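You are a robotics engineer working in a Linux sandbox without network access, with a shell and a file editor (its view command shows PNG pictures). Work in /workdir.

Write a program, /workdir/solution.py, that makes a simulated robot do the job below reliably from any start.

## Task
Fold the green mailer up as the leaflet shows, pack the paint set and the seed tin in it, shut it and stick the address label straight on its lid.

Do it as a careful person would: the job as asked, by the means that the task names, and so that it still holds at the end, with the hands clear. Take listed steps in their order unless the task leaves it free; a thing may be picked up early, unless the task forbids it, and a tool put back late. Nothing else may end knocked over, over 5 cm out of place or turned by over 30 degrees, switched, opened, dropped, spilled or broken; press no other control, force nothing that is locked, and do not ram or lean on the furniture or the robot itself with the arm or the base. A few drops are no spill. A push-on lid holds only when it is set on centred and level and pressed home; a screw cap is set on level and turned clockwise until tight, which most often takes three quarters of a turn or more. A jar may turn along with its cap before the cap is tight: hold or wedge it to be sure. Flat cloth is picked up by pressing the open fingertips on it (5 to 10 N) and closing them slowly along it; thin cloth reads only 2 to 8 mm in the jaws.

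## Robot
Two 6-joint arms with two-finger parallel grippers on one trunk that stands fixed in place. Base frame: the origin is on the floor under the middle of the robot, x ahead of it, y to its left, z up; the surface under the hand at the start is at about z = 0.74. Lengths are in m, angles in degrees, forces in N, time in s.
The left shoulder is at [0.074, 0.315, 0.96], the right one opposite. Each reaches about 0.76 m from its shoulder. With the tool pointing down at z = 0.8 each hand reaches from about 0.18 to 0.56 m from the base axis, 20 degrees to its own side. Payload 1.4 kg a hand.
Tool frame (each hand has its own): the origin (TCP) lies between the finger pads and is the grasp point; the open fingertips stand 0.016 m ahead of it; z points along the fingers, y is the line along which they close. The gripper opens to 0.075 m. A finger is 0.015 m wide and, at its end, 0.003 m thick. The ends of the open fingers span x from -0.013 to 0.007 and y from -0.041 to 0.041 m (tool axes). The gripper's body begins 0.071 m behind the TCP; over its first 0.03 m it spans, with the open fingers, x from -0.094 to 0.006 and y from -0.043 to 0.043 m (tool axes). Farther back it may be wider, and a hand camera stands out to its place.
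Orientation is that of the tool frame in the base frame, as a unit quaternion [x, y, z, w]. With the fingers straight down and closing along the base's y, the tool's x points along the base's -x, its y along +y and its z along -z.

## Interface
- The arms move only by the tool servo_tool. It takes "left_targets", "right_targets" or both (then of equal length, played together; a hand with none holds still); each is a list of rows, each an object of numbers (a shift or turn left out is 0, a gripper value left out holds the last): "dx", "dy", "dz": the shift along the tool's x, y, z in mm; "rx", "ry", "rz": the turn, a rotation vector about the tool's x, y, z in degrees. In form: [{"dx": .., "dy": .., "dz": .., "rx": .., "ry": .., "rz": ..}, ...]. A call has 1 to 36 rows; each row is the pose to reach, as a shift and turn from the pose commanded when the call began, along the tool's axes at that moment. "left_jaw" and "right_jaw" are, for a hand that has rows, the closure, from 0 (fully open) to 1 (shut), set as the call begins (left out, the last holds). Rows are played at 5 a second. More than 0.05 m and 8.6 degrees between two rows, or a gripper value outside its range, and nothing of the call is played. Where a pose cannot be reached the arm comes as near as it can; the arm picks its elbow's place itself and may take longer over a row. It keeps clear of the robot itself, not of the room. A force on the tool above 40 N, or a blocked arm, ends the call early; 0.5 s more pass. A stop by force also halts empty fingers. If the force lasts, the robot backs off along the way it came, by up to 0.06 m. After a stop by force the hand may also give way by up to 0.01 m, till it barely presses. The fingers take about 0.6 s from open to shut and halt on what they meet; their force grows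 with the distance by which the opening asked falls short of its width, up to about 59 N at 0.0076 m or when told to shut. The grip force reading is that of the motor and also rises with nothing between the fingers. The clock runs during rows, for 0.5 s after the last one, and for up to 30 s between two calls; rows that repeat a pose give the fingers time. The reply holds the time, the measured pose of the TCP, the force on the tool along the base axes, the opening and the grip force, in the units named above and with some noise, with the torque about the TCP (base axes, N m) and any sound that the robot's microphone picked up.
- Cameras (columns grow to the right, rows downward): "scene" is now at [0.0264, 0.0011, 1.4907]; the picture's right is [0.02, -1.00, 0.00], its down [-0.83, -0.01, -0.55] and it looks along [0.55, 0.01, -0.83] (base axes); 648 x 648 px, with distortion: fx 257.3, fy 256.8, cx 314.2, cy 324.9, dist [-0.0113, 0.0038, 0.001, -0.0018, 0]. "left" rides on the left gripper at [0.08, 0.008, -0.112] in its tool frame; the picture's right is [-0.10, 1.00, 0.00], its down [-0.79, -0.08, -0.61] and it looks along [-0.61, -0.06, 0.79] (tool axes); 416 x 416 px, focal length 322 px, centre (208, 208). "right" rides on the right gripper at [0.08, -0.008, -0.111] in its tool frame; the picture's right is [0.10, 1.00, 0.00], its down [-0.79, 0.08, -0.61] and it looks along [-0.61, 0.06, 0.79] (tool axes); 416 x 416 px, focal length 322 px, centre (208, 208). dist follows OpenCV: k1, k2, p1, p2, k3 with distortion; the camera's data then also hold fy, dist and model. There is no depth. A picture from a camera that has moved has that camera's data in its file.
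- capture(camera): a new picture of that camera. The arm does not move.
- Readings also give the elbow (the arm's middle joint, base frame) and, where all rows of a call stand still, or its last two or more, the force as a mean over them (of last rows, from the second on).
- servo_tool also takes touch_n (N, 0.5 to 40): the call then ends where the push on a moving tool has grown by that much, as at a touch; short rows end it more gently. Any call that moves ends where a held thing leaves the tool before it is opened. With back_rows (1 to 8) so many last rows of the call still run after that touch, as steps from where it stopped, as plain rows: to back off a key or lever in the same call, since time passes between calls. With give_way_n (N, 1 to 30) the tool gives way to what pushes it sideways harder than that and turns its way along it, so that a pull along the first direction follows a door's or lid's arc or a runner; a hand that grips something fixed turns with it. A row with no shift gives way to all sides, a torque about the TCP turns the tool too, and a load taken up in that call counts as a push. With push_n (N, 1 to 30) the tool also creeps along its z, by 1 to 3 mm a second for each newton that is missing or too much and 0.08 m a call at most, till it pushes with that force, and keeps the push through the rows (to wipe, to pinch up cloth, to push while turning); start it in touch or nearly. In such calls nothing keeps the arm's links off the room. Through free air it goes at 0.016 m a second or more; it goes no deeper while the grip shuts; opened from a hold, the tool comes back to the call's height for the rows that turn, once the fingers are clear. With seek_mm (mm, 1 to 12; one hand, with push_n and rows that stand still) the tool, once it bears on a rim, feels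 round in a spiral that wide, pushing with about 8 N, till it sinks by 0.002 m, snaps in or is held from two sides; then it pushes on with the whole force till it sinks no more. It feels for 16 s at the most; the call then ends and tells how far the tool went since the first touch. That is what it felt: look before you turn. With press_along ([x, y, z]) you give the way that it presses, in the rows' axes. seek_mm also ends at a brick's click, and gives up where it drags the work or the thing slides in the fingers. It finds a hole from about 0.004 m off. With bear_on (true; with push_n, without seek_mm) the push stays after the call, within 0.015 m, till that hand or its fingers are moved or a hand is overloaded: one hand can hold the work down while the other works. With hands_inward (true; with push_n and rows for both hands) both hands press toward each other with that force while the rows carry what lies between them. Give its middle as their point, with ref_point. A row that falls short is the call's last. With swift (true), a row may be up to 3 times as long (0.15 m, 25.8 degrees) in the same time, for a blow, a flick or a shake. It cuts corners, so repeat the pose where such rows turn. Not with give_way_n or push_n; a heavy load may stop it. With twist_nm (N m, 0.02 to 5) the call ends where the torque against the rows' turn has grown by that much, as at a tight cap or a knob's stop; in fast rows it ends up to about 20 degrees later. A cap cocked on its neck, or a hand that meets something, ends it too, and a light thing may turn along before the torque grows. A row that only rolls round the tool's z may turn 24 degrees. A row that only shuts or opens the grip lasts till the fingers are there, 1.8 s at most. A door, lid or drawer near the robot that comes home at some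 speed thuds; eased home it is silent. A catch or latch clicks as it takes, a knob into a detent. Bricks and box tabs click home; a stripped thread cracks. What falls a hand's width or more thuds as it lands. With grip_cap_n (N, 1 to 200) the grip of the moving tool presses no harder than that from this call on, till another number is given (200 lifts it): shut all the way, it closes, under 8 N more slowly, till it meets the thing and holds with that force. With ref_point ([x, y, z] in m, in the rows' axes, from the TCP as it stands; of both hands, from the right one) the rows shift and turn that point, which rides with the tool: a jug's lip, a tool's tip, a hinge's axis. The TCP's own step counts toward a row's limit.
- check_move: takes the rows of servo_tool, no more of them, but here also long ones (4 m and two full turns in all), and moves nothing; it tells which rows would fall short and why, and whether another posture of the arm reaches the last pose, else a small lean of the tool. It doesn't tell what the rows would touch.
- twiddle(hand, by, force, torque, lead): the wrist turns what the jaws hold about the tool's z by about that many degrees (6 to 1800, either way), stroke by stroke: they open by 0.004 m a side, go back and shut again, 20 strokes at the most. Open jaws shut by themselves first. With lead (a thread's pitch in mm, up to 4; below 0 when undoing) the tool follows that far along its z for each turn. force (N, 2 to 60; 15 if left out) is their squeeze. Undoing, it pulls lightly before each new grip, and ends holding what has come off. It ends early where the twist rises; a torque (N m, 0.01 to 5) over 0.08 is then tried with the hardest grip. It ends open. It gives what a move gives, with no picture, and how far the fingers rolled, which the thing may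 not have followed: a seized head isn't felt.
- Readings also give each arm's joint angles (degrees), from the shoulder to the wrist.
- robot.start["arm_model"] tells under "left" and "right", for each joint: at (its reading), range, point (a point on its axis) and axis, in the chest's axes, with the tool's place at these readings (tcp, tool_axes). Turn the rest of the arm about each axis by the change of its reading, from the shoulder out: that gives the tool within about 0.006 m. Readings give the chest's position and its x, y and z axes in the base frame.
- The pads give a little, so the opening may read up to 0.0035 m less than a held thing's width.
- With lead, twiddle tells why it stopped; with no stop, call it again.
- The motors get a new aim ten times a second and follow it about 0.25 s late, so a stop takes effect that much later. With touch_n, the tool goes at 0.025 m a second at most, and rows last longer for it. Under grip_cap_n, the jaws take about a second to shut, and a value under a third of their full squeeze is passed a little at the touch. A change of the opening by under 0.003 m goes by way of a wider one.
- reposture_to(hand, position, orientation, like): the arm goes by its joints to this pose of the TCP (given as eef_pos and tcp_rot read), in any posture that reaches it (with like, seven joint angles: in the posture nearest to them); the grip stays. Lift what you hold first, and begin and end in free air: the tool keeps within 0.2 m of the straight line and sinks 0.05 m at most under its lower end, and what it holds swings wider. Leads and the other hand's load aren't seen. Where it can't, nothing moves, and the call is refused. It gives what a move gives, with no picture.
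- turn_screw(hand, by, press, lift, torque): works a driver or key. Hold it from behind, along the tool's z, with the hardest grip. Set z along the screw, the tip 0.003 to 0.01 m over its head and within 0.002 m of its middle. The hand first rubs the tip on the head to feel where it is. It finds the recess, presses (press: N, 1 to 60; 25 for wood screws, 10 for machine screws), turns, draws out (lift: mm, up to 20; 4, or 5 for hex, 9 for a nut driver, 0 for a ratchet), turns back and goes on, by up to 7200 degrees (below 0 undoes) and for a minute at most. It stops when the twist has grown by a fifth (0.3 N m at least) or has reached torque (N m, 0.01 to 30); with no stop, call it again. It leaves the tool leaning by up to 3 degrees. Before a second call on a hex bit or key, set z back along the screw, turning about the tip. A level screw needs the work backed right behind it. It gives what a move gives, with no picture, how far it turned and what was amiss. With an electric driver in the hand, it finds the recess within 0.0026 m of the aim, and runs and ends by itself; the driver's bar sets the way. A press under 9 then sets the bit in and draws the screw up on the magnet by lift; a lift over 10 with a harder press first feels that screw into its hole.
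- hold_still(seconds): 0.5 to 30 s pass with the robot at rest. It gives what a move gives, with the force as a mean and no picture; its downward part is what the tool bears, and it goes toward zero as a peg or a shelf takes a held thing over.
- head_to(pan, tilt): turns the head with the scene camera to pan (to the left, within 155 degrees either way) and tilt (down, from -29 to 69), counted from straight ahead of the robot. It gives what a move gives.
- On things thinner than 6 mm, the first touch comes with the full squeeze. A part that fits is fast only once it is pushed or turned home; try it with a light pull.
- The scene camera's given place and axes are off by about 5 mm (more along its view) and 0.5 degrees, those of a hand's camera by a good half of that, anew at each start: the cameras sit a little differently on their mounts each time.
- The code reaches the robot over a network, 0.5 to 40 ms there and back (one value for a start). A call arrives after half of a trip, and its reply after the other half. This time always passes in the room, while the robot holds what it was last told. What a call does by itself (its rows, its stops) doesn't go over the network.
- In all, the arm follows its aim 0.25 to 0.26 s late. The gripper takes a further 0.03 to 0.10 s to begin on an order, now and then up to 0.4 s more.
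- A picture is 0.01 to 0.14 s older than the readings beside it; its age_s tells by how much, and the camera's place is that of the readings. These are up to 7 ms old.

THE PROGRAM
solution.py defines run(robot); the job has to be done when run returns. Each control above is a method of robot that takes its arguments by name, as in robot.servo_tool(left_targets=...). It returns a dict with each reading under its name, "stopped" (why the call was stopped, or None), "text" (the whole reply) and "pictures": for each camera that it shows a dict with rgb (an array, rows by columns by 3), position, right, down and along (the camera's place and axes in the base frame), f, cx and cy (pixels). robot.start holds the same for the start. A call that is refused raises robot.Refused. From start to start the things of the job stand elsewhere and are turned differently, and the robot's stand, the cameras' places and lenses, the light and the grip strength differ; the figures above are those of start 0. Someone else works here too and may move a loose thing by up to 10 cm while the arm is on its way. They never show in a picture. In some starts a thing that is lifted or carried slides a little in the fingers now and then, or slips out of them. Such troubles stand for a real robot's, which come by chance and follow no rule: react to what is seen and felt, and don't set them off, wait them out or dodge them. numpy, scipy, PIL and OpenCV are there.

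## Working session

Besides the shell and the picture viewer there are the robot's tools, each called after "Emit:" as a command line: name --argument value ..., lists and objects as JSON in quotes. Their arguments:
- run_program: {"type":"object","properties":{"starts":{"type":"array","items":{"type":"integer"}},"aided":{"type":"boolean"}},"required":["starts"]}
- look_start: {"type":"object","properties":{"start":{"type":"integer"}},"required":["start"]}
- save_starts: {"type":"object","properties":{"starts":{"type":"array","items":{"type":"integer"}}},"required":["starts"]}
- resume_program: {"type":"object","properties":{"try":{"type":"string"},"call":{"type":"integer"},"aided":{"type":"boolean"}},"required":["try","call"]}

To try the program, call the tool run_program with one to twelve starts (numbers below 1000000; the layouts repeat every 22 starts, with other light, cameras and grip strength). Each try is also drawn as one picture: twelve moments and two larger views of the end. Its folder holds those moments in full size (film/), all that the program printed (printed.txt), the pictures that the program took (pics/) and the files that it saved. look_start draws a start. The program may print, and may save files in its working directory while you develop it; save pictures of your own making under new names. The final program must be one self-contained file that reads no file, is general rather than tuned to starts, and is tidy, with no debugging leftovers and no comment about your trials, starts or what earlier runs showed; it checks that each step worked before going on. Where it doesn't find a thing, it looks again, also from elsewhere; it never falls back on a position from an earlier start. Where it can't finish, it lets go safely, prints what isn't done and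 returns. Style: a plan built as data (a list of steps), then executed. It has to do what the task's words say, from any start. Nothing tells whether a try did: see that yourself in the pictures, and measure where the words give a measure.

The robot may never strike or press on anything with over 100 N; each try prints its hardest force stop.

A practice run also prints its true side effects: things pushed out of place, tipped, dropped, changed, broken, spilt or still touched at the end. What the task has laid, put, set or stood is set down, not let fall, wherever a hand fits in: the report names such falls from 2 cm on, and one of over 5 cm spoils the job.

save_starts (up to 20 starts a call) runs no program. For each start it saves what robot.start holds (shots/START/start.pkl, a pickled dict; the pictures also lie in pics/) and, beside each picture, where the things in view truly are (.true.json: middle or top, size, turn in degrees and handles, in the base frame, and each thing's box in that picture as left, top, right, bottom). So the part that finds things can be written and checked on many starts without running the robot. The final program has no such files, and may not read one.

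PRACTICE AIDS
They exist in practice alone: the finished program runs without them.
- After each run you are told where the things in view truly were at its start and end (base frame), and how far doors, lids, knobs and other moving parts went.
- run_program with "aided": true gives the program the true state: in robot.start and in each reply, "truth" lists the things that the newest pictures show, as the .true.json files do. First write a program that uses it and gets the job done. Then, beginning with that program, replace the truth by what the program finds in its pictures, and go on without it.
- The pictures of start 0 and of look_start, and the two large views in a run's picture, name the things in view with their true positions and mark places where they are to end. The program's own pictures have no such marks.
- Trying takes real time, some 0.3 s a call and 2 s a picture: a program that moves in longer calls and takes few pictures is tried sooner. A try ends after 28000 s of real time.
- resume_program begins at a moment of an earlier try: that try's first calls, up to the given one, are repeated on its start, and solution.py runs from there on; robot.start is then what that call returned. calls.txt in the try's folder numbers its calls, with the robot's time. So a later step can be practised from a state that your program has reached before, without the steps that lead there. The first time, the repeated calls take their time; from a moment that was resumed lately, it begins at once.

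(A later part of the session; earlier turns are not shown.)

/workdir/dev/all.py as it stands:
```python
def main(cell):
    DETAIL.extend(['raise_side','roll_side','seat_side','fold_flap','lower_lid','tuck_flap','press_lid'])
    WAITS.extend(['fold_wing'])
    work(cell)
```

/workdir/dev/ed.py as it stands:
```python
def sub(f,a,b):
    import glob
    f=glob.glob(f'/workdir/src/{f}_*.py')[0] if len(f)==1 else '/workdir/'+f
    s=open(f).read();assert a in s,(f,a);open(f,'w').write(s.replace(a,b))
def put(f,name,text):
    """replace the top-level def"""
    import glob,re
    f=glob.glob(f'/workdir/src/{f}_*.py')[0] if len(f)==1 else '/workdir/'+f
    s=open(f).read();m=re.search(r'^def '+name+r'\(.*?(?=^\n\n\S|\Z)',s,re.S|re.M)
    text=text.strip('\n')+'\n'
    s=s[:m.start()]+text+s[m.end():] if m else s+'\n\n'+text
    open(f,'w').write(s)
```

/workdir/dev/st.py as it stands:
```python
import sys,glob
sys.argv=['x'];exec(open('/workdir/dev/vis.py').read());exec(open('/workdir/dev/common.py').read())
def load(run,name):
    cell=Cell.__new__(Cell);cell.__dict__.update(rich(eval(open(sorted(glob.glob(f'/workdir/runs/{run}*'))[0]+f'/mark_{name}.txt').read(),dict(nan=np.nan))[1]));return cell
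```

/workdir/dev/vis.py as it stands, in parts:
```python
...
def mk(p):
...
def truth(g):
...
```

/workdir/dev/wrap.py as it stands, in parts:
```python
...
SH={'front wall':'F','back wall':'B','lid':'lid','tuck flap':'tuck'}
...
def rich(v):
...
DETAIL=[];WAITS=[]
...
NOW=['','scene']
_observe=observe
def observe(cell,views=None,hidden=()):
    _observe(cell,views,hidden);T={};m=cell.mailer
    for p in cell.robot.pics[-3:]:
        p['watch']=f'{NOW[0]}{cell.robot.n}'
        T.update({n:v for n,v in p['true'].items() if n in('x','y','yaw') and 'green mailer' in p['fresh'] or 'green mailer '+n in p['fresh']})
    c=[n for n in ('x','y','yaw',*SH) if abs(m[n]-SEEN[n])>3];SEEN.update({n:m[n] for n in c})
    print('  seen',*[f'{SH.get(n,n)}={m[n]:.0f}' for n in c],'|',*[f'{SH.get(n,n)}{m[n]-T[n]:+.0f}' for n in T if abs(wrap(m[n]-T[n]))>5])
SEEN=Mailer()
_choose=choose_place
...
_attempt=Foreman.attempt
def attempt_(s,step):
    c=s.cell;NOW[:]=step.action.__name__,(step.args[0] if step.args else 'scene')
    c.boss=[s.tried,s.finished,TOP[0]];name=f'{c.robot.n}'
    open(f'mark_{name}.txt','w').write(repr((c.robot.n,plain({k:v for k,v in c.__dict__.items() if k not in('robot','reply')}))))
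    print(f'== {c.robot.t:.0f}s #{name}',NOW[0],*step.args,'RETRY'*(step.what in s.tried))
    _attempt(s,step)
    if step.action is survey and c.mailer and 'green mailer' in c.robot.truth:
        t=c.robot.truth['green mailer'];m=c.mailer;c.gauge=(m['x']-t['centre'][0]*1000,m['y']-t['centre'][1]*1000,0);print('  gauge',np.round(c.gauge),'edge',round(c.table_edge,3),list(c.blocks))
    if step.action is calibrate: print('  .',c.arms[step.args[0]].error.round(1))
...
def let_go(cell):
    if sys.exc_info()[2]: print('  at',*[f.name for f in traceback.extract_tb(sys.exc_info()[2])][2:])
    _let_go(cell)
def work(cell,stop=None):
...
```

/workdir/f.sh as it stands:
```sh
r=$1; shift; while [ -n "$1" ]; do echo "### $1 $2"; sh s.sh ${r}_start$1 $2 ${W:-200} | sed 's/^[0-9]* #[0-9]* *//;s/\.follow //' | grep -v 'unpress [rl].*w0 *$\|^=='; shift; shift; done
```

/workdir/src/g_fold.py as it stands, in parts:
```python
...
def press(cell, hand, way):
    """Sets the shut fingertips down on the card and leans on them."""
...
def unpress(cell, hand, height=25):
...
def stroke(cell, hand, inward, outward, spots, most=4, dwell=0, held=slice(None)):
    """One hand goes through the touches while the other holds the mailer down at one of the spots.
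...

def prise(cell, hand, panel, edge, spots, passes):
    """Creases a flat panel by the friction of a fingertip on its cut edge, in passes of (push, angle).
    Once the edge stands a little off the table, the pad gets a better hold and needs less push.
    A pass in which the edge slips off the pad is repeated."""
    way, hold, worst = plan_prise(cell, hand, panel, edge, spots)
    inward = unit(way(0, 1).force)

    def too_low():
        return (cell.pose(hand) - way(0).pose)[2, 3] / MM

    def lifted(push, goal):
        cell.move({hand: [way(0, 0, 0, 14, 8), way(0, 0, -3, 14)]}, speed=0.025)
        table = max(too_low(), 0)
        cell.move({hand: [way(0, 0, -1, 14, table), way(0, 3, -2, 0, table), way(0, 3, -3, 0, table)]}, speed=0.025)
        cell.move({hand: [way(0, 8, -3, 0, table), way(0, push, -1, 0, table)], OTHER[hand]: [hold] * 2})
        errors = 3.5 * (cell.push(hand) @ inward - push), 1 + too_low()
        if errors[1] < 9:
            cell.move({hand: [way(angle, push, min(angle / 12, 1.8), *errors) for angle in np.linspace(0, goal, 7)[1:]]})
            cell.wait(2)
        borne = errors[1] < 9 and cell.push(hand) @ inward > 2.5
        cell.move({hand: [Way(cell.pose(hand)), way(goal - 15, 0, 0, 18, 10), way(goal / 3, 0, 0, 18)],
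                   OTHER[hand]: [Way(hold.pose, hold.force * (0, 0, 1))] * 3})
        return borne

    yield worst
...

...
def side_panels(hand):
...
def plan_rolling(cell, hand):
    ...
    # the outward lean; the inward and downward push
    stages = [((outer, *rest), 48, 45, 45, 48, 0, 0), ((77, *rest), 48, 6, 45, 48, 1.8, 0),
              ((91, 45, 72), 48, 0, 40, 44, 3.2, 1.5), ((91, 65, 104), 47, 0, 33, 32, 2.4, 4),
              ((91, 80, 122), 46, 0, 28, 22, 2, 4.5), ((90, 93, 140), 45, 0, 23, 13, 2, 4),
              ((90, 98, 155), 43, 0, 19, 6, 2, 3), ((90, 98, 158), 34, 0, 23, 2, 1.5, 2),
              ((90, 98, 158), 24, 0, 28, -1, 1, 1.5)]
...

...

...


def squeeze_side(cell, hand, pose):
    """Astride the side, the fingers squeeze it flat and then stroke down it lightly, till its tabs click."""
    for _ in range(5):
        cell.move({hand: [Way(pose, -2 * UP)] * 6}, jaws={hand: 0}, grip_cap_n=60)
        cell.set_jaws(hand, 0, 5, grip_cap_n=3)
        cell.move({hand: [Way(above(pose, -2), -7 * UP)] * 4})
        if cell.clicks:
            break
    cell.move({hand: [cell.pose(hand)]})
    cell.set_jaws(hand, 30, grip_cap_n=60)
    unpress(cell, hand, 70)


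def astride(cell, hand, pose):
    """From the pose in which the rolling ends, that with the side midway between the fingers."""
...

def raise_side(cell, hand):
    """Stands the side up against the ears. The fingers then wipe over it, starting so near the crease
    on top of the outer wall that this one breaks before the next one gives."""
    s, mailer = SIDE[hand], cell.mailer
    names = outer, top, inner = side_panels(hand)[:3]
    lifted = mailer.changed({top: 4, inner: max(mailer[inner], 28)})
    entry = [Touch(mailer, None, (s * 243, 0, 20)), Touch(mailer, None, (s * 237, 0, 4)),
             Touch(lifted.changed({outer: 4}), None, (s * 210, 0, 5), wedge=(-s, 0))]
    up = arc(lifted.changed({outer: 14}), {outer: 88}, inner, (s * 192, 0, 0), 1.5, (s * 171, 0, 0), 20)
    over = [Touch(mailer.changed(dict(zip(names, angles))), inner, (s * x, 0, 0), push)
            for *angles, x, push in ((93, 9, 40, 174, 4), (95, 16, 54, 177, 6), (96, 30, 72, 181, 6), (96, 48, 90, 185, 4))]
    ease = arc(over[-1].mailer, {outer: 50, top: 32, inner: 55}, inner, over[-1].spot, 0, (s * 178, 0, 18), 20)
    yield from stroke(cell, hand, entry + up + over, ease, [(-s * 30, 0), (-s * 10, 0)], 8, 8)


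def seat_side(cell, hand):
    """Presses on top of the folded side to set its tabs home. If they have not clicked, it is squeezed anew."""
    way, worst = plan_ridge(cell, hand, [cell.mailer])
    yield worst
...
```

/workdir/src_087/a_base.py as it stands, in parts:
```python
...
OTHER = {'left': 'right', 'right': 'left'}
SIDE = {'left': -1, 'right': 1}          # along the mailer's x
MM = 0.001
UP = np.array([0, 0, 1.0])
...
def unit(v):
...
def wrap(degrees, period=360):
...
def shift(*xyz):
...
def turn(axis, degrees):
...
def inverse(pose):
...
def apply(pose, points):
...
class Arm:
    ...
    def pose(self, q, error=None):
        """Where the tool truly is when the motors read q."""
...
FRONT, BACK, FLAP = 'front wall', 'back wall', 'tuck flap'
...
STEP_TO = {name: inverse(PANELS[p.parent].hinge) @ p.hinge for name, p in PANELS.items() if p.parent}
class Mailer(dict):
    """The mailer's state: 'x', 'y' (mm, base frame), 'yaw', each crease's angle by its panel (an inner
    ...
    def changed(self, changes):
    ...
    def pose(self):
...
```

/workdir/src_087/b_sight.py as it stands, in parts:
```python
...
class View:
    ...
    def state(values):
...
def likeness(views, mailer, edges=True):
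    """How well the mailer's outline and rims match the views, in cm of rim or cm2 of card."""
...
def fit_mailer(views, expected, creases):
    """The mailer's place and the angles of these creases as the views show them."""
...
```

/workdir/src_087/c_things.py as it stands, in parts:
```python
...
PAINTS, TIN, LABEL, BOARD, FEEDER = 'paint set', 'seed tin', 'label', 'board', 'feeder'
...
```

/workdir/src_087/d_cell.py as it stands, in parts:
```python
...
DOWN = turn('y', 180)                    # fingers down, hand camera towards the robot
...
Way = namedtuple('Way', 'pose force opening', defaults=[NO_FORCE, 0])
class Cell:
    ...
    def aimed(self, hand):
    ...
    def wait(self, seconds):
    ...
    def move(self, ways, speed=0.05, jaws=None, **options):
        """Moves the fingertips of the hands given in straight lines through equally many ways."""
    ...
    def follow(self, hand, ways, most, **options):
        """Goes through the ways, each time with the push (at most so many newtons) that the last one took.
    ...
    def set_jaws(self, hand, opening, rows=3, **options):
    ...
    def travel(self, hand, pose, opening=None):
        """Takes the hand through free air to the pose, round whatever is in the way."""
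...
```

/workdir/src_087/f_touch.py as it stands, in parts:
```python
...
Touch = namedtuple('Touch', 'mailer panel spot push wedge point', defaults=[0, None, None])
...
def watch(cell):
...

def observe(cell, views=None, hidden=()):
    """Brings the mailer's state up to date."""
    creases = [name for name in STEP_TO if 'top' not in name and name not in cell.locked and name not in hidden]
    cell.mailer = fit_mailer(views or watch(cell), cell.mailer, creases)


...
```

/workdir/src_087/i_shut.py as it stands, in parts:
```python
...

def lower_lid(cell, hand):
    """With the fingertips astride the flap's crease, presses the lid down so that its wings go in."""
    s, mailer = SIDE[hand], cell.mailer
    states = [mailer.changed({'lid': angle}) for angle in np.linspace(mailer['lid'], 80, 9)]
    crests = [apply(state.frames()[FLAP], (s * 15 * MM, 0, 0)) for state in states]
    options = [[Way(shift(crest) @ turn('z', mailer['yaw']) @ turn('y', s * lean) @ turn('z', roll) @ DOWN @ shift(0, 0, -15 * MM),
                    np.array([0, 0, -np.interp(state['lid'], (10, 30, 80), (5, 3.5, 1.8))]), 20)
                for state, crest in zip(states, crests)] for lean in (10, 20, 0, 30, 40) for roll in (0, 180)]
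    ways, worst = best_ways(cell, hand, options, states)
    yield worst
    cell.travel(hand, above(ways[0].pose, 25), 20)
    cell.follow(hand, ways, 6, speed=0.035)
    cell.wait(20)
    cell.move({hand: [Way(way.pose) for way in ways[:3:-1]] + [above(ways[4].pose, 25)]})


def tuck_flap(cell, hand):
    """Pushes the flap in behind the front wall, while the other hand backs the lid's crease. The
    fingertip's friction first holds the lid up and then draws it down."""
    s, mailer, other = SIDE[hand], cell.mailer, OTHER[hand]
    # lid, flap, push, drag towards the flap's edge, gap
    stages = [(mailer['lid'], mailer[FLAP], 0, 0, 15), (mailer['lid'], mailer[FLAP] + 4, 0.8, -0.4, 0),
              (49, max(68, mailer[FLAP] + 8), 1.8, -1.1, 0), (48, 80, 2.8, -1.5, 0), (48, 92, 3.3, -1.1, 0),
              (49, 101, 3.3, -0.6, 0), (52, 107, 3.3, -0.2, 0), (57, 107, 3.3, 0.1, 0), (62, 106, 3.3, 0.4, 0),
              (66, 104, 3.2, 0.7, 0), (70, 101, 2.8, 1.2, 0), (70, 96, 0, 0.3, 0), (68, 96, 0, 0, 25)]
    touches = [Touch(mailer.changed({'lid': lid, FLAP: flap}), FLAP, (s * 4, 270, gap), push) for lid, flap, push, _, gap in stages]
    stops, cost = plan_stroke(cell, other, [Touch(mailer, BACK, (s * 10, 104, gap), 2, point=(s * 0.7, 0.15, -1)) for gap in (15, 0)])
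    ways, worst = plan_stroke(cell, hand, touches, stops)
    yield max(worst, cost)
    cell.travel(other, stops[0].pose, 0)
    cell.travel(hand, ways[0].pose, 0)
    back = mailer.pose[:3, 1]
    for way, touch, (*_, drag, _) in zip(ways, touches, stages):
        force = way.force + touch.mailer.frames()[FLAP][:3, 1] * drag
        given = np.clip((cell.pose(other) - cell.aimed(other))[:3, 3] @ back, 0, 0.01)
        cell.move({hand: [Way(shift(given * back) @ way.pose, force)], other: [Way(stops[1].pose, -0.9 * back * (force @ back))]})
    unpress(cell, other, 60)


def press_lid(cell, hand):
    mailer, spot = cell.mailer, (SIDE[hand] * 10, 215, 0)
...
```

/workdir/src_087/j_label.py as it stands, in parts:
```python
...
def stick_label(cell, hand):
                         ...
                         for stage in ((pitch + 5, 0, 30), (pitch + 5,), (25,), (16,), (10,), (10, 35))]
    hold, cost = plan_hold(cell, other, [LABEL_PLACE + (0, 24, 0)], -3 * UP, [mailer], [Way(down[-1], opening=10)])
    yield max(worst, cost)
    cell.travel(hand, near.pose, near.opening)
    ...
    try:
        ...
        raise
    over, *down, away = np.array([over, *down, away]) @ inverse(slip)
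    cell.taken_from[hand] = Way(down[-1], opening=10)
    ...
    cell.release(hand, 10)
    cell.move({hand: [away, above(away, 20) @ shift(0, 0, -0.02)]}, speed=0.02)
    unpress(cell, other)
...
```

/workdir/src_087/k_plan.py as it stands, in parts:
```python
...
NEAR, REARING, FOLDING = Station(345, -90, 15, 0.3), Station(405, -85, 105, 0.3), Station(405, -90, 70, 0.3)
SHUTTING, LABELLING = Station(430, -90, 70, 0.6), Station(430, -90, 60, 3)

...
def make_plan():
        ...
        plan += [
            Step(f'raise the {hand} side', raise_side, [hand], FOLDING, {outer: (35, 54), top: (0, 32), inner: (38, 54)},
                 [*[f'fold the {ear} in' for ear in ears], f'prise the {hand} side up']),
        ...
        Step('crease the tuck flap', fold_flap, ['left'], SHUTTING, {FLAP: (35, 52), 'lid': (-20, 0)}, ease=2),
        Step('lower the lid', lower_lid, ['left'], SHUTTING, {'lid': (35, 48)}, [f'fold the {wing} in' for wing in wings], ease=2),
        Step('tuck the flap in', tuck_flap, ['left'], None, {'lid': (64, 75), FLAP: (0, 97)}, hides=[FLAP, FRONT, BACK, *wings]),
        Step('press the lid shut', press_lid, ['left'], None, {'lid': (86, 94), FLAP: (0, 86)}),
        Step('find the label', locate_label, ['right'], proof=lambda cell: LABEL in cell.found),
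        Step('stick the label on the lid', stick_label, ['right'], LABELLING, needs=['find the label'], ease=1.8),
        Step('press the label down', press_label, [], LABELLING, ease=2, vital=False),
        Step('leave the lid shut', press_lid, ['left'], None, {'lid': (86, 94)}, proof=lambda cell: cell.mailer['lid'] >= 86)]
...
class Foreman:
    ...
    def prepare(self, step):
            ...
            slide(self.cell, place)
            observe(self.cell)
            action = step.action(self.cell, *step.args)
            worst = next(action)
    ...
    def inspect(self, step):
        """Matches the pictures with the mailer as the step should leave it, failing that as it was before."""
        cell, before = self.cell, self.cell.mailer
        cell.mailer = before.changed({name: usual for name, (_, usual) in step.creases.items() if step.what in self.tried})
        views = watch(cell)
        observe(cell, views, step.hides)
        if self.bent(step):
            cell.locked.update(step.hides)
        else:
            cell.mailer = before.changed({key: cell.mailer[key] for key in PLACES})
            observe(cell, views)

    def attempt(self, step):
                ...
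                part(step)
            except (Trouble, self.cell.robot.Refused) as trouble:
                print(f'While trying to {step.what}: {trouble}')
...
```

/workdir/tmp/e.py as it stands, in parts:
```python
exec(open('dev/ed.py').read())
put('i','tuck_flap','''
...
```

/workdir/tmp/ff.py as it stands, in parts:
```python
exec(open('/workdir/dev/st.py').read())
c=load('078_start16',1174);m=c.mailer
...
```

```bash
cd /workdir && python3 - <<'E'
exec(open('dev/ed.py').read())
G='src/g_fold.py'
put(G,'prise','''
def prise(cell, hand, panel, edge, spots, passes):
    """Creases a flat panel by the friction of a fingertip on its cut edge, in passes of (push, angle).
    Once the edge stands a little off the table, the pad gets a better hold and needs less push."""
    way, hold, worst = plan_prise(cell, hand, panel, edge, spots)
    inward = unit(way(0, 1).force)
    yield worst
    press(cell, OTHER[hand], hold)
    cell.travel(hand, way(0, 0, 0, 14, 15).pose, way(0).opening)
    for push, goal in passes:
        cell.move({hand: [way(0, 0, 0, 12, 8), way(0, 0, -3, 12)]}, speed=0.025)
        table = max((cell.pose(hand) - way(0).pose)[2, 3] / MM + 1, 0)
        cell.move({hand: [way(0, 0, -1, 12, table), way(0, 3, -1.5, 0, table), way(0, 3, -3, 0, table)]}, speed=0.025)
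        cell.move({hand: [way(0, 8, -3, 0, table - 1), way(0, push, -1, 0, table - 1)], OTHER[hand]: [hold] * 2})
        too_low = (cell.pose(hand) - way(0).pose)[2, 3] / MM
        too_near = 3.5 * (cell.push(hand) @ inward - push)
        if too_near > -2 * push:
            cell.move({hand: [way(angle, push, min(angle / 12, 1.8), too_near, 1 + too_low)
                              for angle in np.linspace(0, goal, 7)[1:]]})
            cell.wait(2)
        cell.move({hand: [Way(cell.pose(hand)), way(goal - 15, 0, 0, 18, 10), way(goal / 3, 0, 0, 18)],
                   OTHER[hand]: [Way(hold.pose, hold.force * (0, 0, 1))] * 3})
    unpress(cell, OTHER[hand])
''')
sub(G,'''    stages = [((outer, *rest), 48, 45, 45, 48, 0, 0), ((77, *rest), 48, 6, 45, 48, 1.8, 0),
              ((91, 45, 72), 48, 0, 40, 44, 3.2, 1.5), ((91, 65, 104), 47, 0, 33, 32, 2.4, 4),
              ((91, 80, 122), 46, 0, 28, 22, 2, 4.5), ((90, 93, 140), 45, 0, 23, 13, 2, 4),
              ((90, 98, 155), 43, 0, 19, 6, 2, 3),''','''    stages = [((outer, *rest), 48, 45, 45, 48, 0, 0), ((77, *rest), 48, 6, 44, 48, 1, 0.7),
              ((91, 45, 72), 48, 0, 37, 46, 3.4, 2.7), ((91, 65, 104), 47, 0, 33, 32, 2.4, 4.2),
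              ((91, 80, 122), 45, 0, 29, 21, 2, 4.5), ((90, 93, 140), 43, 0, 24, 13, 2, 4),
              ((90, 98, 155), 41, 0, 20, 6, 2, 3),''')
put(G,'squeeze_side','''
def squeeze_side(cell, hand, pose):
    """Astride the side, the fingers squeeze it flat and then stroke down it lightly, till its tabs
    click. Rocking makes the pads slide where they would stick."""
    for depth, grip, drag, rock in ((0, 3, 7, 0), (2, 2, 8, 4), (5, 1, 8, 5), (6, 2, 8, 5), (6, 3, 7, 0), (8, 2, 8, 5)):
        cell.move({hand: [Way(above(pose, -depth), -2 * UP)] * 6}, jaws={hand: 0}, grip_cap_n=60)
        cell.set_jaws(hand, 0, 5, grip_cap_n=grip)
        cell.move({hand: [Way(above(pose, -depth - 2) @ turn('y', rock * way), -drag * UP) for way in (0, 1, -1, 1, -1, 0)]})
        if cell.clicks:
            break
    cell.move({hand: [cell.pose(hand)]})
    cell.set_jaws(hand, 30, grip_cap_n=60)
    unpress(cell, hand, 70)
''')
put(G,'raise_side','''
def raise_side(cell, hand):
    """Stands the side up against the ears. The fingers then let it back, start anew and wipe over it,
    so near the crease on top of the outer wall that this one breaks before the next one gives."""
    s, mailer = SIDE[hand], cell.mailer
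    names = outer, top, inner = side_panels(hand)[:3]
    more = np.clip(mailer[inner] - 18, 0, 18)
    lifted = mailer.changed({top: 4, inner: 28 + more})
    entry = [Touch(mailer, None, (s * 243, 0, 20)), Touch(mailer, None, (s * 237, 0, 4)),
             Touch(lifted.changed({outer: 4}), None, (s * 210, 0, 5), wedge=(-s, 0))]
    up = arc(lifted.changed({outer: 14}), {outer: 86}, inner, (s * 192, 0, 0), 1.5, (s * 180, 0, 0), 20)
    anew = [Touch(lifted.changed({outer: 38}), inner, (s * x, 0, 3)) for x in (180, 170)]
    anew += arc(lifted.changed({outer: 56}), {outer: 88}, inner, (s * 170, 0, 0), (0.6, 1.5), (s * 172, 0, 0), 20)
    over = [Touch(mailer.changed(dict(zip(names, np.add(angles, (0, 0, more))))), inner, (s * x, 0, 0), push)
            for *angles, x, push in ((93, 9, 40, 174, 4), (95, 16, 54, 177, 6), (96, 30, 72, 181, 6), (96, 48, 90, 185, 4))]
    ease = arc(over[-1].mailer, {outer: 50, top: 32, inner: 55}, inner, over[-1].spot, 0, (s * 178, 0, 18), 20)
    yield from stroke(cell, hand, entry + up + anew + over, ease, [(-s * 30, 0), (-s * 10, 0)], 8, 8)
''')
put('i','lower_lid','''
def lower_lid(cell, hand):
    """With the fingertips astride the flap's crease, presses the lid down so that its wings go in."""
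    s, mailer = SIDE[hand], cell.mailer
    states = [mailer] + [mailer.changed({'lid': angle}) for angle in np.linspace(mailer['lid'], 80, 9)]
    crests = [apply(state.frames()[FLAP], (s * 15 * MM, 0, 0)) + 20 * MM * UP * (state is mailer) for state in states]
    pushes = [0] + [np.interp(state['lid'], (10, 30, 80), (5, 3.5, 1.8)) for state in states[1:]]
    attitudes = [turn('z', mailer['yaw']) @ turn('y', s * lean) @ turn('x', nod) @ turn('z', roll) @ DOWN
                 for nod in (0, 10) for lean in (10, 20, 0, 30, 40) for roll in (0, 180)]
    options = [[Way(shift(crest) @ attitude @ shift(0, 0, -15 * MM), -push * UP, 20) for crest, push in zip(crests, pushes)]
               for attitude in attitudes]
    (over, *ways), worst = best_ways(cell, hand, options, states)
    yield worst
    cell.travel(hand, over.pose, over.opening)
    cell.follow(hand, ways, 6, speed=0.035)
    cell.wait(20)
    cell.move({hand: [Way(way.pose) for way in ways[:3:-1]] + [above(ways[4].pose, 25)]})


def push_flap(cell, hand, plan):
    """Goes through the ways that plan(the other hand's ways) gives, while the other hand backs the lid's crease."""
    s, other, back = SIDE[hand], OTHER[hand], cell.mailer.pose[:3, 1]
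    stops, cost = plan_stroke(cell, other, [Touch(cell.mailer, BACK, (s * 10, 104, gap), 2, point=(s * 0.7, 0.15, -1))
                                            for gap in (15, 0)])
    ways, worst = plan(stops)
    yield max(worst, cost)
    cell.travel(other, stops[0].pose, 0)
    cell.travel(hand, ways[0].pose, 0)
    for way in ways:
        given = np.clip((cell.pose(other) - cell.aimed(other))[:3, 3] @ back, 0, 0.01)
        cell.move({hand: [Way(shift(given * back) @ way.pose, way.force)],
                   other: [Way(stops[1].pose, -0.9 * back * (way.force @ back))]})
    unpress(cell, other, 60)


def curl_flap(cell, hand):
    """With the backs of the fingers, pushes the flap's edge towards the lid's crease: so the flap folds and the lid stays."""
    s, mailer = SIDE[hand], cell.mailer
    rest = min(mailer[FLAP], 62)
    # flap, how far the lid is raised, push, gap
    stages = [(rest, 0, 0, 18), (rest, 0, 0, 0),
              *zip(np.linspace(rest + 11, 118, 6), np.linspace(4, 8, 6), (0.9, 1.6, 2.1, 2.3, 2.3, 2.3), [0] * 6),
              *[(118, 8, 2.3, 0)] * 4, (96, 6, 1.2, 0), (74, 3, 0, 0), (62, 0, 0, 22)]
    states = [mailer.changed({FLAP: flap, 'lid': mailer['lid'] - raised}) for flap, raised, *_ in stages]

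    def way(attitude, state, flap, _, push, gap):
        frames = state.frames()
        edge = apply(frames[FLAP], (s * 4 * MM, 56 * MM, 0))
        towards = unit(apply(frames['lid'], (s * 4 * MM, 0, 0)) - edge)
        return Way(shift(edge - gap * MM * towards) @ attitude @ turn('y', -np.interp(flap, (55, 118), (22, 42)))
                   @ shift(19 * MM, 0, 0), push * towards)

    attitudes = [turn('z', mailer['yaw'] + 90 + s * heading) @ turn('x', s * lean) @ DOWN
                 for lean in (0, 15, -15, 30, -30) for heading in (15, 0, 30, -15, 45)]
    options = [[way(attitude, state, *stage) for state, stage in zip(states, stages)] for attitude in attitudes]
    yield from push_flap(cell, hand, partial(best_ways, cell, hand, options, states, skip=[FLAP]))
''')
put('i','tuck_flap','''
def tuck_flap(cell, hand):
    """Pushes the flap in behind the front wall. The fingertip's friction first holds the lid up and then draws it down."""
    s, mailer = SIDE[hand], cell.mailer
    # lid, flap, push, drag towards the flap's edge, gap
    stages = [(mailer['lid'], mailer[FLAP], 0, 0, 15), (mailer['lid'], mailer[FLAP] + 4, 0.8, -0.4, 0),
              (49, max(68, mailer[FLAP] + 8), 1.8, -1.1, 0), (48, 82, 2.6, -1.4, 0), (48, 92, 3.2, -1.1, 0),
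              (49, 101, 3.3, -0.6, 0), (52, 107, 3.3, -0.2, 0), (57, 107, 3.3, 0.1, 0), (62, 106, 3.3, 0.4, 0),
              (66, 104, 3.2, 0.7, 0), (70, 101, 2.8, 1.2, 0), (70, 96, 0, 0.3, 0), (68, 96, 0, 0, 25)]
    touches = [Touch(mailer.changed({'lid': lid, FLAP: flap}), FLAP, (s * 4, 270, gap), push) for lid, flap, push, _, gap in stages]

    def plan(other_ways):
        ways, worst = plan_stroke(cell, hand, touches, other_ways)
        return [Way(way.pose, way.force + touch.mailer.frames()[FLAP][:3, 1] * drag)
                for way, touch, (*_, drag, _) in zip(ways, touches, stages)], worst

    yield from push_flap(cell, hand, plan)
''')
E
sed -n 1,40p dev/vis.py; W=120 sh f.sh 087 2 1537 | sed 's/ r\[[^]]*\] e/ e/'; grep -n tuck_flap runs/087_start9/out.txt | head -1;  grep -n '== .*tuck_flap' runs/087_start18/out.txt
```

```text
import sys,glob,pickle,time
exec(''.join(open(f).read() for f in sorted(glob.glob('/workdir/src/*.py')))+open('/workdir/dev/wrap.py').read())
def groups(run):
    P=pickle.load(open(glob.glob(f'/workdir/runs/{run}*')[0]+'/views.pkl','rb'));G={}
    for p in P:
        if 'watch' in p: G.setdefault(p['watch'],[]).append(p)
    return G
def mk(p):
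    v=View(p['picture'],p['pose'],p['balls']);v.joints=None if p['cam']=='scene' else 1;return v
def truth(g):
    T={}
    for p in g:
        T.update({n:p['true'][n] for n in SH if 'green mailer '+n in p['fresh']})
        if 'green mailer' in p['fresh']: T.update({n:p['true'][n] for n in ('x','y','yaw')})
    return T
def draw(v,m,S=520):
    c=v.project(m.at(0,40,30)[:3,3]);w=200 if v.joints is None else 416
    x,y=(c-w/2).astype(int) if v.joints is None else (0,0)
    im=cv2.resize(v.lens['rgb'][y:y+w,x:x+w,::-1],(S,S),interpolation=cv2.INTER_CUBIC)
    for p in visible_rims(v,m.stack())[2]: cv2.circle(im,tuple(((p-(x,y)+.5)*S/w).astype(int).tolist()),1,(0,0,255),-1)
    return im
if __name__=='__main__':
  for run in sys.argv[1:]:
    for name,g in groups(run).items():
        t=time.time();V=[mk(p) for p in g];e=Mailer(g[0]['mailer']);m=fit_mailer(V,e,[n for n in STEP_TO if 'top' not in n]);T=truth(g)
        print(run,name,f'{time.time()-t:.0f}s',' '.join(f"{SH.get(n,n)}={m[n]:.0f}"+(f"({m[n]-T[n]:+.0f})" if n in T else '') for n in ['x','y','yaw',*SH] if (abs(m[n]-T[n])>2.5 if n in T else abs(m[n])>2.5)))
### 2 1537
.tuck_flap l[-4,-76,135] e[0,0,-1] F[-0.8,-1.7,1.4] w0 e[-1,0,0] F[0.0,0.2,-0.1] w0 x=431 yaw=-
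.tuck_flap l[-6,-72,115] e[-2,-1,-4] F[-0.1,0.2,-0.2] w0 e[0,-3,-1] F[0.3,-0.6,0.0] w0 lid=52 t
.tuck_flap l[-6,-66,117] e[-2,2,-2] F[-0.4,-0.2,0.5] w0 e[0,-4,-1] F[0.1,-1.4,0.1] w0 x=428 tuc
.tuck_flap l[-7,-60,113] e[-3,3,0] F[-1.0,0.1,0.8] w0 e[0,-6,-1] F[-0.0,-2.2,0.1] w0 tuck=81
.tuck_flap l[-7,-54,106] e[-2,3,0] F[-0.6,1.1,0.4] w0 e[0,-6,-2] F[-0.1,-2.5,0.1] w0 tuck=96
.tuck_flap l[-7,-50,101] e[-3,2,1] F[0.5,3.5,-1.2] w0 e[0,-6,-2] F[-0.1,-2.4,0.0] w0 tuck=107
.tuck_flap l[-7,-49,93] e[-2,1,1] F[0.6,3.8,-1.7] w0 e[0,-6,-2] F[-0.2,-2.4,0.0] w0 lid=57 tuck
.tuck_flap l[-6,-52,84] e[-2,1,0] F[0.2,3.2,-1.4] w0 e[0,-6,-2] F[-0.2,-2.4,0.0] w0 lid=62
.tuck_flap l[-6,-54,74] e[-2,1,0] F[0.2,3.0,-0.9] w0 e[0,-6,-2] F[-0.2,-2.4,0.0] w0 lid=68 tuck
.tuck_flap l[-7,-56,66] e[-2,1,0] F[0.1,2.5,-0.7] w0 e[0,-5,-1] F[0.1,-2.5,0.2] w0 lid=72 tuck=
.tuck_flap l[-6,-58,58] e[-2,1,-1] F[-0.1,1.8,-1.2] w0 e[0,-4,-1] F[-0.3,-2.0,0.2] w0 lid=76 tu
.tuck_flap l[-6,-62,58] e[-2,-1,-2] F[-0.3,-1.2,0.9] w0 e[1,2,1] F[-0.3,-0.1,-0.3] w0 
.tuck_flap l[-4,-84,72] e[0,1,1] F[-0.2,-0.3,0.2] w0 e[-1,2,2] F[-0.2,-0.2,-0.3] w0 
  seen lid=76 tuck=97 |
552:== 2347s #1704 tuck_flap left 
466:== 2046s #1410 tuck_flap left 
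```

```bash
cd /workdir && python3 - <<'E'
exec(open('dev/ed.py').read())
sub('j','''    hold, cost = plan_hold(cell, other, [LABEL_PLACE + (0, 24, 0)], -3 * UP, [mailer], [Way(down[-1], opening=10)])
''','''    clear = above(away, 8) @ shift(0, 0, -0.02)
    hold, cost = plan_hold(cell, other, [LABEL_PLACE + (0, 24, 0)], -3 * UP, [mailer],
                           [Way(pose, opening=10) for pose in (down[-1], away, clear)])
''')
sub('j','over, *down, away = np.array([over, *down, away]) @ inverse(slip)','over, *down, away, clear = np.array([over, *down, away, clear]) @ inverse(slip)')
sub('j','[away, above(away, 20) @ shift(0, 0, -0.02)]','[away, clear]')
sub('k',"SHUTTING, LABELLING = Station(430, -90, 70, 0.6), Station(430, -90, 60, 3)","SHUTTING, TUCKING, LABELLING = Station(430, -90, 70, 0.6), Station(430, -90, 60, 2), Station(430, -90, 60, 3)")
sub('k',"inner: (38, 54)}","inner: (30, 54)}")
sub('k','''        Step('lower the lid', lower_lid, ['left'], SHUTTING, {'lid': (35, 48)}, [f'fold the {wing} in' for wing in wings], ease=2),
        Step('tuck the flap in', tuck_flap, ['left'], None, {'lid': (64, 75), FLAP: (0, 97)}, hides=[FLAP, FRONT, BACK, *wings]),
''','''        Step('lower the lid', lower_lid, ['left'], SHUTTING, {'lid': (35, 48), FLAP: (0, 49)},
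             [f'fold the {wing} in' for wing in wings], ease=2),
        Step('curl the flap under', curl_flap, ['left'], TUCKING, {FLAP: (57, 66)}, ['lower the lid'], ease=2.5),
        Step('tuck the flap in', tuck_flap, ['left'], TUCKING, {'lid': (64, 75), FLAP: (0, 97)},
             ['lower the lid', 'curl the flap under'], hides=[FLAP, FRONT, BACK, *wings], ease=2.5),
''')
sub('k',"needs=['find the label'], ease=1.8),","needs=['find the label'],\n             proof=lambda cell: LABEL not in cell.blocks, ease=1.8),")
sub('dev/all.py',"'tuck_flap'","'curl_flap','tuck_flap'")
E
cat > dev/ev.py <<'E'
import sys,glob,re
A=sys.argv[1:]
exec(open('/workdir/dev/st.py').read())
for run in A:
    d=glob.glob(f'/workdir/runs/{run}')[0]
    marks=sorted(int(re.search(r'mark_(\d+)',m)[1]) for m in glob.glob(d+'/mark_*'))
    P=pickle.load(open(d+'/views.pkl','rb'));G={}
    for p in P:
        if 'watch' in p: G.setdefault(p['watch'],[]).append(p)
    for name,g in G.items():
        if len(g)<3: continue
        mk_=max(m for m in marks if m<g[0]['n'])
        st=rich(eval(open(d+f'/mark_{mk_}.txt').read(),dict(nan=np.nan))[1])
        e=Mailer(g[0]['mailer']);b=st['mailer'].changed({k:e[k] for k in PLACES});T=truth(g)
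        ch=[n for n in STEP_TO if abs(e[n]-b[n])>8 and e[n]==int(e[n]) and 'top' not in n]
        if not ch: continue
        cr=[n for n in STEP_TO if 'top' not in n and n not in st['locked']]
        out=[];t=time.time()
        for m0 in (e,b):
            V=[mk(p) for p in g];m=fit_mailer(V,m0,cr);out.append((likeness(V,m),m))
        print(run[9:],name,f'{time.time()-t:.0f}s d={out[1][0]-out[0][0]:.0f}',*[' '.join(f"{SH.get(n,n)}{m[n]-T[n]:+.0f}" for n in T if abs(wrap(m[n]-T[n]))>8 and 'top' not in n)+' |' for _,m in out],flush=True)
E
(OMP_NUM_THREADS=1 python3 dev/ev.py 087_start17 087_start2 087_start8 087_start13 > tmp/ev1.txt 2>&1 &  OMP_NUM_THREADS=1 python3 dev/ev.py 087_start3 087_start20 087_start14 087_start9 > tmp/ev2.txt 2>&1; wait); cat tmp/ev1.txt tmp/ev2.txt | grep -v '| |$' | cut -c1-120; cat tmp/ev?.txt | wc -l;  cat tmp/ev?.txt | grep '| |$' | awk '{print $4}' | sort | uniq -c | tr '\n' ' '
```

```text
Traceback (most recent call last):
  File "/workdir/dev/ev.py", line 20, in <module>
    V=[mk(p) for p in g];m=fit_mailer(V,m0,cr);out.append((likeness(V,m),m))
       ~~^^^
  File "<string>", line 9, in mk
  File "<string>", line 348, in __init__
KeyError: 'rgb'
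Traceback (most recent call last):
  File "/workdir/dev/ev.py", line 20, in <module>
    V=[mk(p) for p in g];m=fit_mailer(V,m0,cr);out.append((likeness(V,m),m))
       ~~^^^
  File "<string>", line 9, in mk
  File "<string>", line 348, in __init__
KeyError: 'rgb'
14
```

```bash
cd /workdir && ls runs/087_start2/pics | wc -l; ls runs/087_start2/pics | sort -n | sed -n '1,6p;400,406p'; python3 - <<'E'
import pickle
P=pickle.load(open('/workdir/runs/087_start2/views.pkl','rb'));print(len(P),[(p['n'],p['cam']) for p in P[:4]+P[-4:]])
E
df -h /workdir | tail -1
```

```text
864
000_left.json
000_left.png
000_right.json
000_right.png
000_scene.json
000_scene.png
1002_right.png
1005_right.json
1005_right.png
1008_left.json
1008_left.png
1013_scene.json
1013_scene.png
429 [(8, 'scene'), (11, 'left'), (14, 'left'), (17, 'left'), (1716, 'right'), (1725, 'scene'), (1726, 'left'), (1727, 'right')]
/dev/vda        252G  5.8G   76G   8% /
```

```bash
cd /workdir && python3 - <<'E'
exec(open('dev/ed.py').read())
sub('dev/ev.py',"    for p in P:\n","""    F=sorted([f for f in glob.glob(d+'/pics/*.png') if '/000_' not in f],key=lambda f:int(f.split('/')[-1].split('_')[0]))
    for p,f in zip(P,F):
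        assert p['cam'] in f
        if 'watch' in p: p['picture']['rgb']=cv2.imread(f)[...,::-1].copy()
""")
E
(OMP_NUM_THREADS=1 python3 dev/ev.py 087_start17 087_start2 087_start8 087_start13 > tmp/ev1.txt 2>&1 &  OMP_NUM_THREADS=1 python3 dev/ev.py 087_start3 087_start20 087_start14 087_start9 > tmp/ev2.txt 2>&1; wait); cat tmp/ev1.txt tmp/ev2.txt | grep -v '[0-9]  |  |$' | cut -c1-120; cat tmp/ev?.txt | wc -l;  cat tmp/ev?.txt | grep '  |  |$' | awk '{print $4}' | sort | uniq -c | tr '\n' ' '
```

```text
17 roll_side793 7s d=23 Li+8 Lbe+11 | Li+8 Lbe+11 |
17 seat_side812 5s d=-2 Lbe+12 | Lbe+12 |
17 roll_side940 5s d=12 Ri+9 | Ri+9 |
17 seat_side959 3s d=-0  | Ri+8 |
17 lower_lid1261 2s d=416 tuck-57 Rw+33 x+26 y-13 yaw-23 |  |
17 tuck_flap1471 3s d=100 lid+23 |  |
2 roll_side1046 5s d=19 Rbe-10 Ri+9 | Rbe+10 Ri+10 |
2 lower_lid1331 3s d=-4  | Rw+43 |
2 tuck_flap1603 4s d=-55 F+12 tuck+19 Rw+55 Lw+45 | lid+51 tuck-14 |
2 press_lid1635 1s d=-57  | tuck+9 |
8 fold_ear579 2s d=-24  | Rfe-86 |
8 roll_side817 7s d=-19 Lfe+13 |  |
8 roll_side1071 5s d=-40  | Ri+11 |
8 seat_side1140 2s d=1  | Ri+9 |
8 fold_flap1419 4s d=-211 tuck+123 | tuck-23 Lw+50 Rw+37 |
8 lower_lid1466 3s d=-257  | B+32 lid-67 tuck+42 |
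3 roll_side868 8s d=-25  | Li-82 |
3 roll_side1017 5s d=1 Ri+15 | Ri+12 Rbe+11 |
3 seat_side1036 3s d=18 Rbe+11 Ri+15 | Ri+9 |
3 fold_flap1300 2s d=-62  | Rw+15 |
3 lower_lid1347 3s d=-297  | B+39 lid-78 tuck+31 |
3 tuck_flap1557 4s d=-0 Lw+20 | Lw+20 |
3 tuck_flap1625 3s d=0 Rw+18 | Rw+18 |
20 roll_side946 4s d=19 Ri+15 | Ri+13 |
20 seat_side965 2s d=2  | Ri+15 |
20 fold_flap1178 2s d=-146  | tuck-31 Lw+40 Rw+33 |
20 lower_lid1225 3s d=-317  | B+38 lid-80 tuck+46 Rw-12 |
20 tuck_flap1435 3s d=0 F+15 | F+15 |
20 tuck_flap1505 4s d=-0 F+16 | F+16 |
14 roll_side966 5s d=5 Ri+9 | Ri+9 Rbe+11 |
14 seat_side985 5s d=14 Rbe+12 |  |
14 fold_flap1229 3s d=-185  | tuck-51 Lw+67 Rw-66 |
14 tuck_flap1556 2s d=9 Lw+12 |  |
9 prise_wing185 3s d=0  | Li-8 |
9 prise_side722 3s d=-1  | Li-11 |
9 roll_side1049 7s d=11  | Li+8 |
9 seat_side1070 5s d=-9  | Li+8 |
9 roll_side1281 4s d=-7 Rfe+13 | Rfe+13 |
9 fold_flap1657 2s d=-165  | tuck-33 Rw+27 |
9 lower_lid1704 3s d=1 F+23 | F+22 |
9 tuck_flap1778 2s d=-85 Lw+14 Rw+41 | F+16 lid+60 tuck-43 |
9 press_lid1813 1s d=-19 F+23 | F+23 tuck+9 |
197
     41 d=-0      18 d=-1       2 d=-10       1 d=-12       5 d=-2       1 d=-22       2 d=-3       6 d=-4       4 d=-5       1 d=-53       3 d=-6       1 d=-7       1 d=-8       1 d=-9      41 d=0      13 d=1       4 d=2       2 d=3       1 d=39       1 d=4       1 d=5       2 d=6       2 d=8       1 d=9 
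```

```bash
cd /workdir && python3 - <<'E'
exec(open('dev/ed.py').read())
sub('k','''        """Matches the pictures with the mailer as the step should leave it, failing that as it was before."""
        cell, before = self.cell, self.cell.mailer
        cell.mailer = before.changed({name: usual for name, (_, usual) in step.creases.items() if step.what in self.tried})
        views = watch(cell)
        observe(cell, views, step.hides)
        if self.bent(step):
            cell.locked.update(step.hides)
        else:
            cell.mailer = before.changed({key: cell.mailer[key] for key in PLACES})
            observe(cell, views)
''','''        """Matches the pictures with the mailer as the step should leave it, and as it was before."""
        cell, unchanged = self.cell, copy(self.cell)
        if step.what in self.tried:
            cell.mailer = cell.mailer.changed({name: usual for name, (_, usual) in step.creases.items()})
        views = watch(cell)
        likeness_before = observe(unchanged, list(map(copy, views)))
        if observe(cell, views, step.hides) > likeness_before - 50 and self.bent(step):
            cell.locked.update(step.hides)
        else:
            cell.mailer = unchanged.mailer
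''')
sub('f','''    """Brings the mailer's state up to date."""
    creases = [name for name in STEP_TO if 'top' not in name and name not in cell.locked and name not in hidden]
    cell.mailer = fit_mailer(views or watch(cell), cell.mailer, creases)
''','''    """Brings the mailer's state up to date, and gives its likeness to the views."""
    creases = [name for name in STEP_TO if 'top' not in name and name not in cell.locked and name not in hidden]
    cell.mailer = fit_mailer(views, cell.mailer, creases)
    return likeness(views, cell.mailer)
''')
sub('f','def observe(cell, views=None, hidden=()):','def observe(cell, views, hidden=()):')
sub('k','            observe(self.cell)\n','            observe(self.cell, watch(self.cell))\n')
sub('k','except (Trouble, self.cell.robot.Refused) as trouble:','except Exception as trouble:')
sub('k',"""        likeness_before = observe(unchanged, list(map(copy, views)))
        if observe(cell, views, step.hides) > likeness_before - 50 and self.bent(step):
            cell.locked.update(step.hides)
        else:
            cell.mailer = unchanged.mailer
""","""        doubt = observe(unchanged, list(map(copy, views))) - observe(cell, views, step.hides)
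        if doubt > (50 if self.bent(step) else -20):
            cell.mailer = unchanged.mailer
        if self.bent(step):
            cell.locked.update(step.hides)
""")
sub('dev/wrap.py',"    _observe(cell,views,hidden);T={};m=cell.mailer\n","    L=_observe(cell,views,hidden);T={};m=cell.mailer\n    if cell is not NOW[2]: NOW[3:]=[L,m];return L\n")
sub('dev/wrap.py',"""    c=[n for n in ('x','y','yaw',*SH) if abs(m[n]-SEEN[n])>3];SEEN.update({n:m[n] for n in c})
    print('  seen',*[f'{SH.get(n,n)}={m[n]:.0f}' for n in c],'|',*[f'{SH.get(n,n)}{m[n]-T[n]:+.0f}' for n in T if abs(wrap(m[n]-T[n]))>5])
""","""    TT[:]=[T];tell(m,*([f'doubt{NOW[3]-L:.0f}'] if len(NOW)>3 and NOW[3]-L>25 else []));return L
TT=[{}]
def tell(m,*x):
    T=TT[0];c=[n for n in ('x','y','yaw',*SH) if abs(m[n]-SEEN[n])>3];SEEN.update({n:m[n] for n in c})
    print('  seen',*[f'{SH.get(n,n)}={m[n]:.0f}' for n in c],'|',*[f'{SH.get(n,n)}{m[n]-T[n]:+.0f}' for n in T if abs(wrap(m[n]-T[n]))>5],*x)
""")
sub('dev/wrap.py',"(step.args[0] if step.args else 'scene')\n","(step.args[0] if step.args else 'scene'),c\n")
sub('dev/wrap.py',"    _attempt(s,step)\n","    _attempt(s,step)\n    if len(NOW)>3 and c.mailer is NOW[4]: tell(c.mailer)\n")
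sub('dev/wrap.py',"print('  at',*[f.name","print('  at',sys.exc_info()[0].__name__,*[f.name")
E
cat dev/sim.py | head -60; grep -n "observe(" src/*.py dev/common.py
```

```text
"""Blind dry run over layouts."""
import sys,os,glob
os.chdir('/workdir/tmp')
exec(''.join(open(f).read() for f in sorted(glob.glob('/workdir/src/*.py')))+open('/workdir/dev/wrap.py').read())
plan_pair=_pp;Cell.move=_move;Cell.wait=_wait
LAY=rich(eval(open('/workdir/dev/layouts.txt').read()))
class Fake:
    class Refused(Exception): pass
    def __init__(s):
        s.start=pickle.load(open('/workdir/shots/16/start.pkl','rb'));s.t=0;s.start.pop('truth',None)
        s.P={h:Arm(h).read_pose(PARK[h]) for h in HANDS};s.w={h:.075 for h in HANDS};s.start.update(s.rep())
    def rep(s):
        o=dict(t=s.t,text='',stopped=None)
        for h in HANDS: o.update({h+'_eef_pos':s.P[h][:3,3],h+'_tcp_rot':Rotation.from_matrix(s.P[h][:3,:3]).as_quat(),h+'_grip_width':s.w[h],h+'_joint angles':[0]*7})
        return o
    def check_move(s,**k): return dict(text='')
    def hold_still(s,seconds): s.t+=seconds;cell.clicks+=1;return s.rep()
    def reposture_to(s,**k): return s.rep()
    def head_to(s,**k): return s.rep()
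    def servo_tool(s,**k):
        for h in HANDS:
            if h+'_targets' in k:
                r=list(k[h+'_targets'][-1].values());s.P[h]=s.P[h]@rigid(np.array(r[:3])/1000,r[3:]);n=len(k[h+'_targets']);assert np.isfinite(r).all()
            if h+'_jaw' in k: s.w[h]=0.075*(1-k[h+'_jaw']) or (NOW[0]=='pack' and ('grip_cap_n' in k or h in cell.taken_from))*SIZES[PAINTS if cell.packed else TIN][1]
        s.t+=n*0.2+0.5;return s.rep()
Cell.joints=lambda s,h:s.aim[h] if h in s.aim else PARK[h]
Cell.push=lambda s,h:s.force[h]
class V: pose=np.eye(4)
Cell.look=lambda s,c:V()
def observe(cell,views=None,hidden=()): views or watch(cell)
def find_thing(view,name,top,reach):
    if name==LABEL and NOW[0]=='press_label': return Block(shift(top)@turn('z',cell.mailer['yaw']),SIZES[name])
    return cell.blocks.get(name) or Block(shift(top)@shift(0,0,-SIZES[name][2]/2),SIZES[name])
def find_label(*a): return {LABEL:cell.blocks[LABEL]}
def survey(cell):
    yield 0
    cell.mailer=L['mailer'];cell.blocks.update(L['blocks']);cell.table_edge=L['edge']
def calibrate(cell,h): yield 0
_ch=chart
def chart(cell,goal):
    f=_ch(cell,goal)
    def g(m): p=f(m);AH[:]=[p[3]];return p
    return g
AH=[]
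def fit_mailer(v,m,c): return AH.pop() if AH and sys._getframe(1).f_code.co_name=='tow' else m
for n in sys.argv[2:]:
    L=LAY[int(n)];cell=Cell(Spy(Fake()));sys.stdout=open(f'sim{n}.txt','w',buffering=1)
    if sys.argv[1]=='late':
        perform(survey(cell));P=make_plan();k=[s.what for s in P].index('find the seed tin')
        cell.mailer=Mailer(x=max(410,L['edge']*1000+100),y=(L['blocks'][BOARD].top[1]+L['blocks'][LABEL].top[1])*300-20,yaw=-90)
        for s in P[:k]: cell.mailer.update({a:u for a,(_,u) in s.creases.items()})
        cell.boss=[{s.what for s in P[:k]},set(),P[k].what]
    try: work(cell,sys.argv[1] if sys.argv[1] not in('late','all') else None)
    except Exception: traceback.print_exc(file=sys.stdout)
src/f_touch.py:187:def observe(cell, views, hidden=()):
src/k_plan.py:136:            observe(self.cell, watch(self.cell))
src/k_plan.py:155:        doubt = observe(unchanged, list(map(copy, views))) - observe(cell, views, step.hides)
```

```bash
cd /workdir && python3 - <<'E'
exec(open('dev/ed.py').read())
sub('k',"FLAP: (0, 97)}","FLAP: (80, 97)}")
sub('dev/sim.py',"def observe(cell,views=None,hidden=()): views or watch(cell)","def observe(cell,views=None,hidden=()): return 0")
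E
python3 dev/build.py all; OMP_NUM_THREADS=1 timeout 20 python3 dev/fake.py; head -5 tmp/out.txt; export OMP_NUM_THREADS=1; (timeout 500 python3 dev/sim.py all 11 & timeout 500 python3 dev/sim.py late 18 20 12; wait); for n in 11 18 20 12; do echo "## $n"; grep -v '^[0-9]* #\|way[0-9]\|hold[0-9]' tmp/sim$n.txt | sed 's/strain \([0-9.]*\) hold.*/\1/' | tr '\n' ' ' | sed 's/== [0-9]*s #[0-9]*/\n/g' | cut -c1-150; done
```

```text
== 0s #0 survey 
== 6s #8 calibrate left 
  . [-0.8 -1.  -0.   1.1 -2.2  1.9 -1.3  3.5  1.1  0.1 -0.1  0.2  0.1 -0.3 -0.   0.   0.1 -0.  -0.   0.  -0. ]
== 76s #56 calibrate right 
While trying to calibrate the right arm: the right hand's pictures do not match the mailer
## 11

 survey  
 calibrate left    . [0. 0. 0. 0. 0. 0. 0. 0. 0. 0. 0. 0. 0. 0. 0. 0. 0. 0. 0. 0. 0.] 
 calibrate right    . [0. 0. 0. 0. 0. 0. 0. 0. 0. 0. 0. 0. 0. 0. 0. 0. 0. 0. 0. 0. 0.] 
 prise_wing left    strain 6.9 -> slide 340 -10 -90 (1s)   tow [-190, 0] [191, -1] 5x -> 343 -10 -90 
 crease_front left    strain 1.3 -> slide 400 -10 -85 (8s)   tow [-190, 0] [190, 0] 2x -> 397 -10 -87 
 raise_back left    strain 1.5  
 stand_front left    strain 0.2  
 stand_back left    strain 0.8  
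 fold_ear left back wall    strain 0.7  
 fold_ear left front wall    strain 0.2  
 fold_ear right back wall    strain 0.4  
 fold_ear right front wall    strain 0.2  
 prise_side left    strain 0.2  
 prise_side right    strain 0.2  
 raise_side left    strain 0.5  
 roll_side left    strain 0.4  
 seat_side left  
 raise_side right    strain 1.2  
 roll_side right    strain 1.6  
 seat_side right  
 locate left seed tin  
 pack left seed tin    strain 0.6  
 locate left paint set  
 draw_nearer left paint set  
 pack left paint set    strain 0.8  
 fold_wing left    strain 0.7  
 fold_wing right    strain 0.7  
 fold_flap left    strain 0.4  
 lower_lid left    strain 0.3  
 curl_flap left    strain 0.2  
 tuck_flap left    strain 0.2  
 press_lid left  
 locate_label right  
 stick_label right    strain 0.9  
 press_label    strain 0.0  ALL DONE 1623 cpu 238 
## 18

 locate left seed tin  
 pack left seed tin    strain 0.6  
 locate left paint set  
 pack left paint set    strain 0.7  
 fold_wing left    strain 1.0  
 fold_wing right    strain 0.6  
 fold_flap left    strain 0.4  
 lower_lid left    strain 0.3  
 curl_flap left    strain 0.2  
 tuck_flap left    strain 0.2  
 press_lid left  
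 locate_label right  
 stick_label right    strain 0.6  
 press_label    strain 0.0  ALL DONE 567 cpu 57 
## 20

 locate left seed tin  
 pack left seed tin    strain 0.6  
 locate left paint set  
 pack left paint set    strain 0.7  
 fold_wing left    strain 0.8  
 fold_wing right    strain 0.7  
 fold_flap left    strain 0.4  
 lower_lid left    strain 0.3  
 curl_flap left    strain 0.2  
 tuck_flap left    strain 0.2  
 press_lid left  
 locate_label right  
 stick_label right    strain 1.9 -> slide 430 -10 -90 (1s)   tow [-97, 0] [97, 0] 1x -> 427 -10 -90 
 press_label    strain 0.0  ALL DONE 613 cpu 116 
## 12

 locate left seed tin  
 pack left seed tin    strain 0.6  
 locate left paint set  
 pack left paint set    strain 0.7  
 fold_wing left    strain 0.8  
 fold_wing right    strain 0.9  
 fold_flap left    strain 0.3  
 lower_lid left    strain 0.7  
 curl_flap left    strain 0.2  
 tuck_flap left    strain 0.2  
 press_lid left  
 locate_label right  
 stick_label right    strain 0.3  
 press_label    strain 0.0  ALL DONE 584 cpu 174 
```

```bash
cd /workdir && cat > dev/c1.py <<'E'
def main(cell):
    DETAIL.extend(['curl_flap','tuck_flap'])
    Foreman.TRIES=2
    cell.boss[2]='curl the flap under'
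    work(cell,'press the lid shut')
E
python3 dev/build.py c1 087_start14 1276
```

```text
087_start14 call 1276
```

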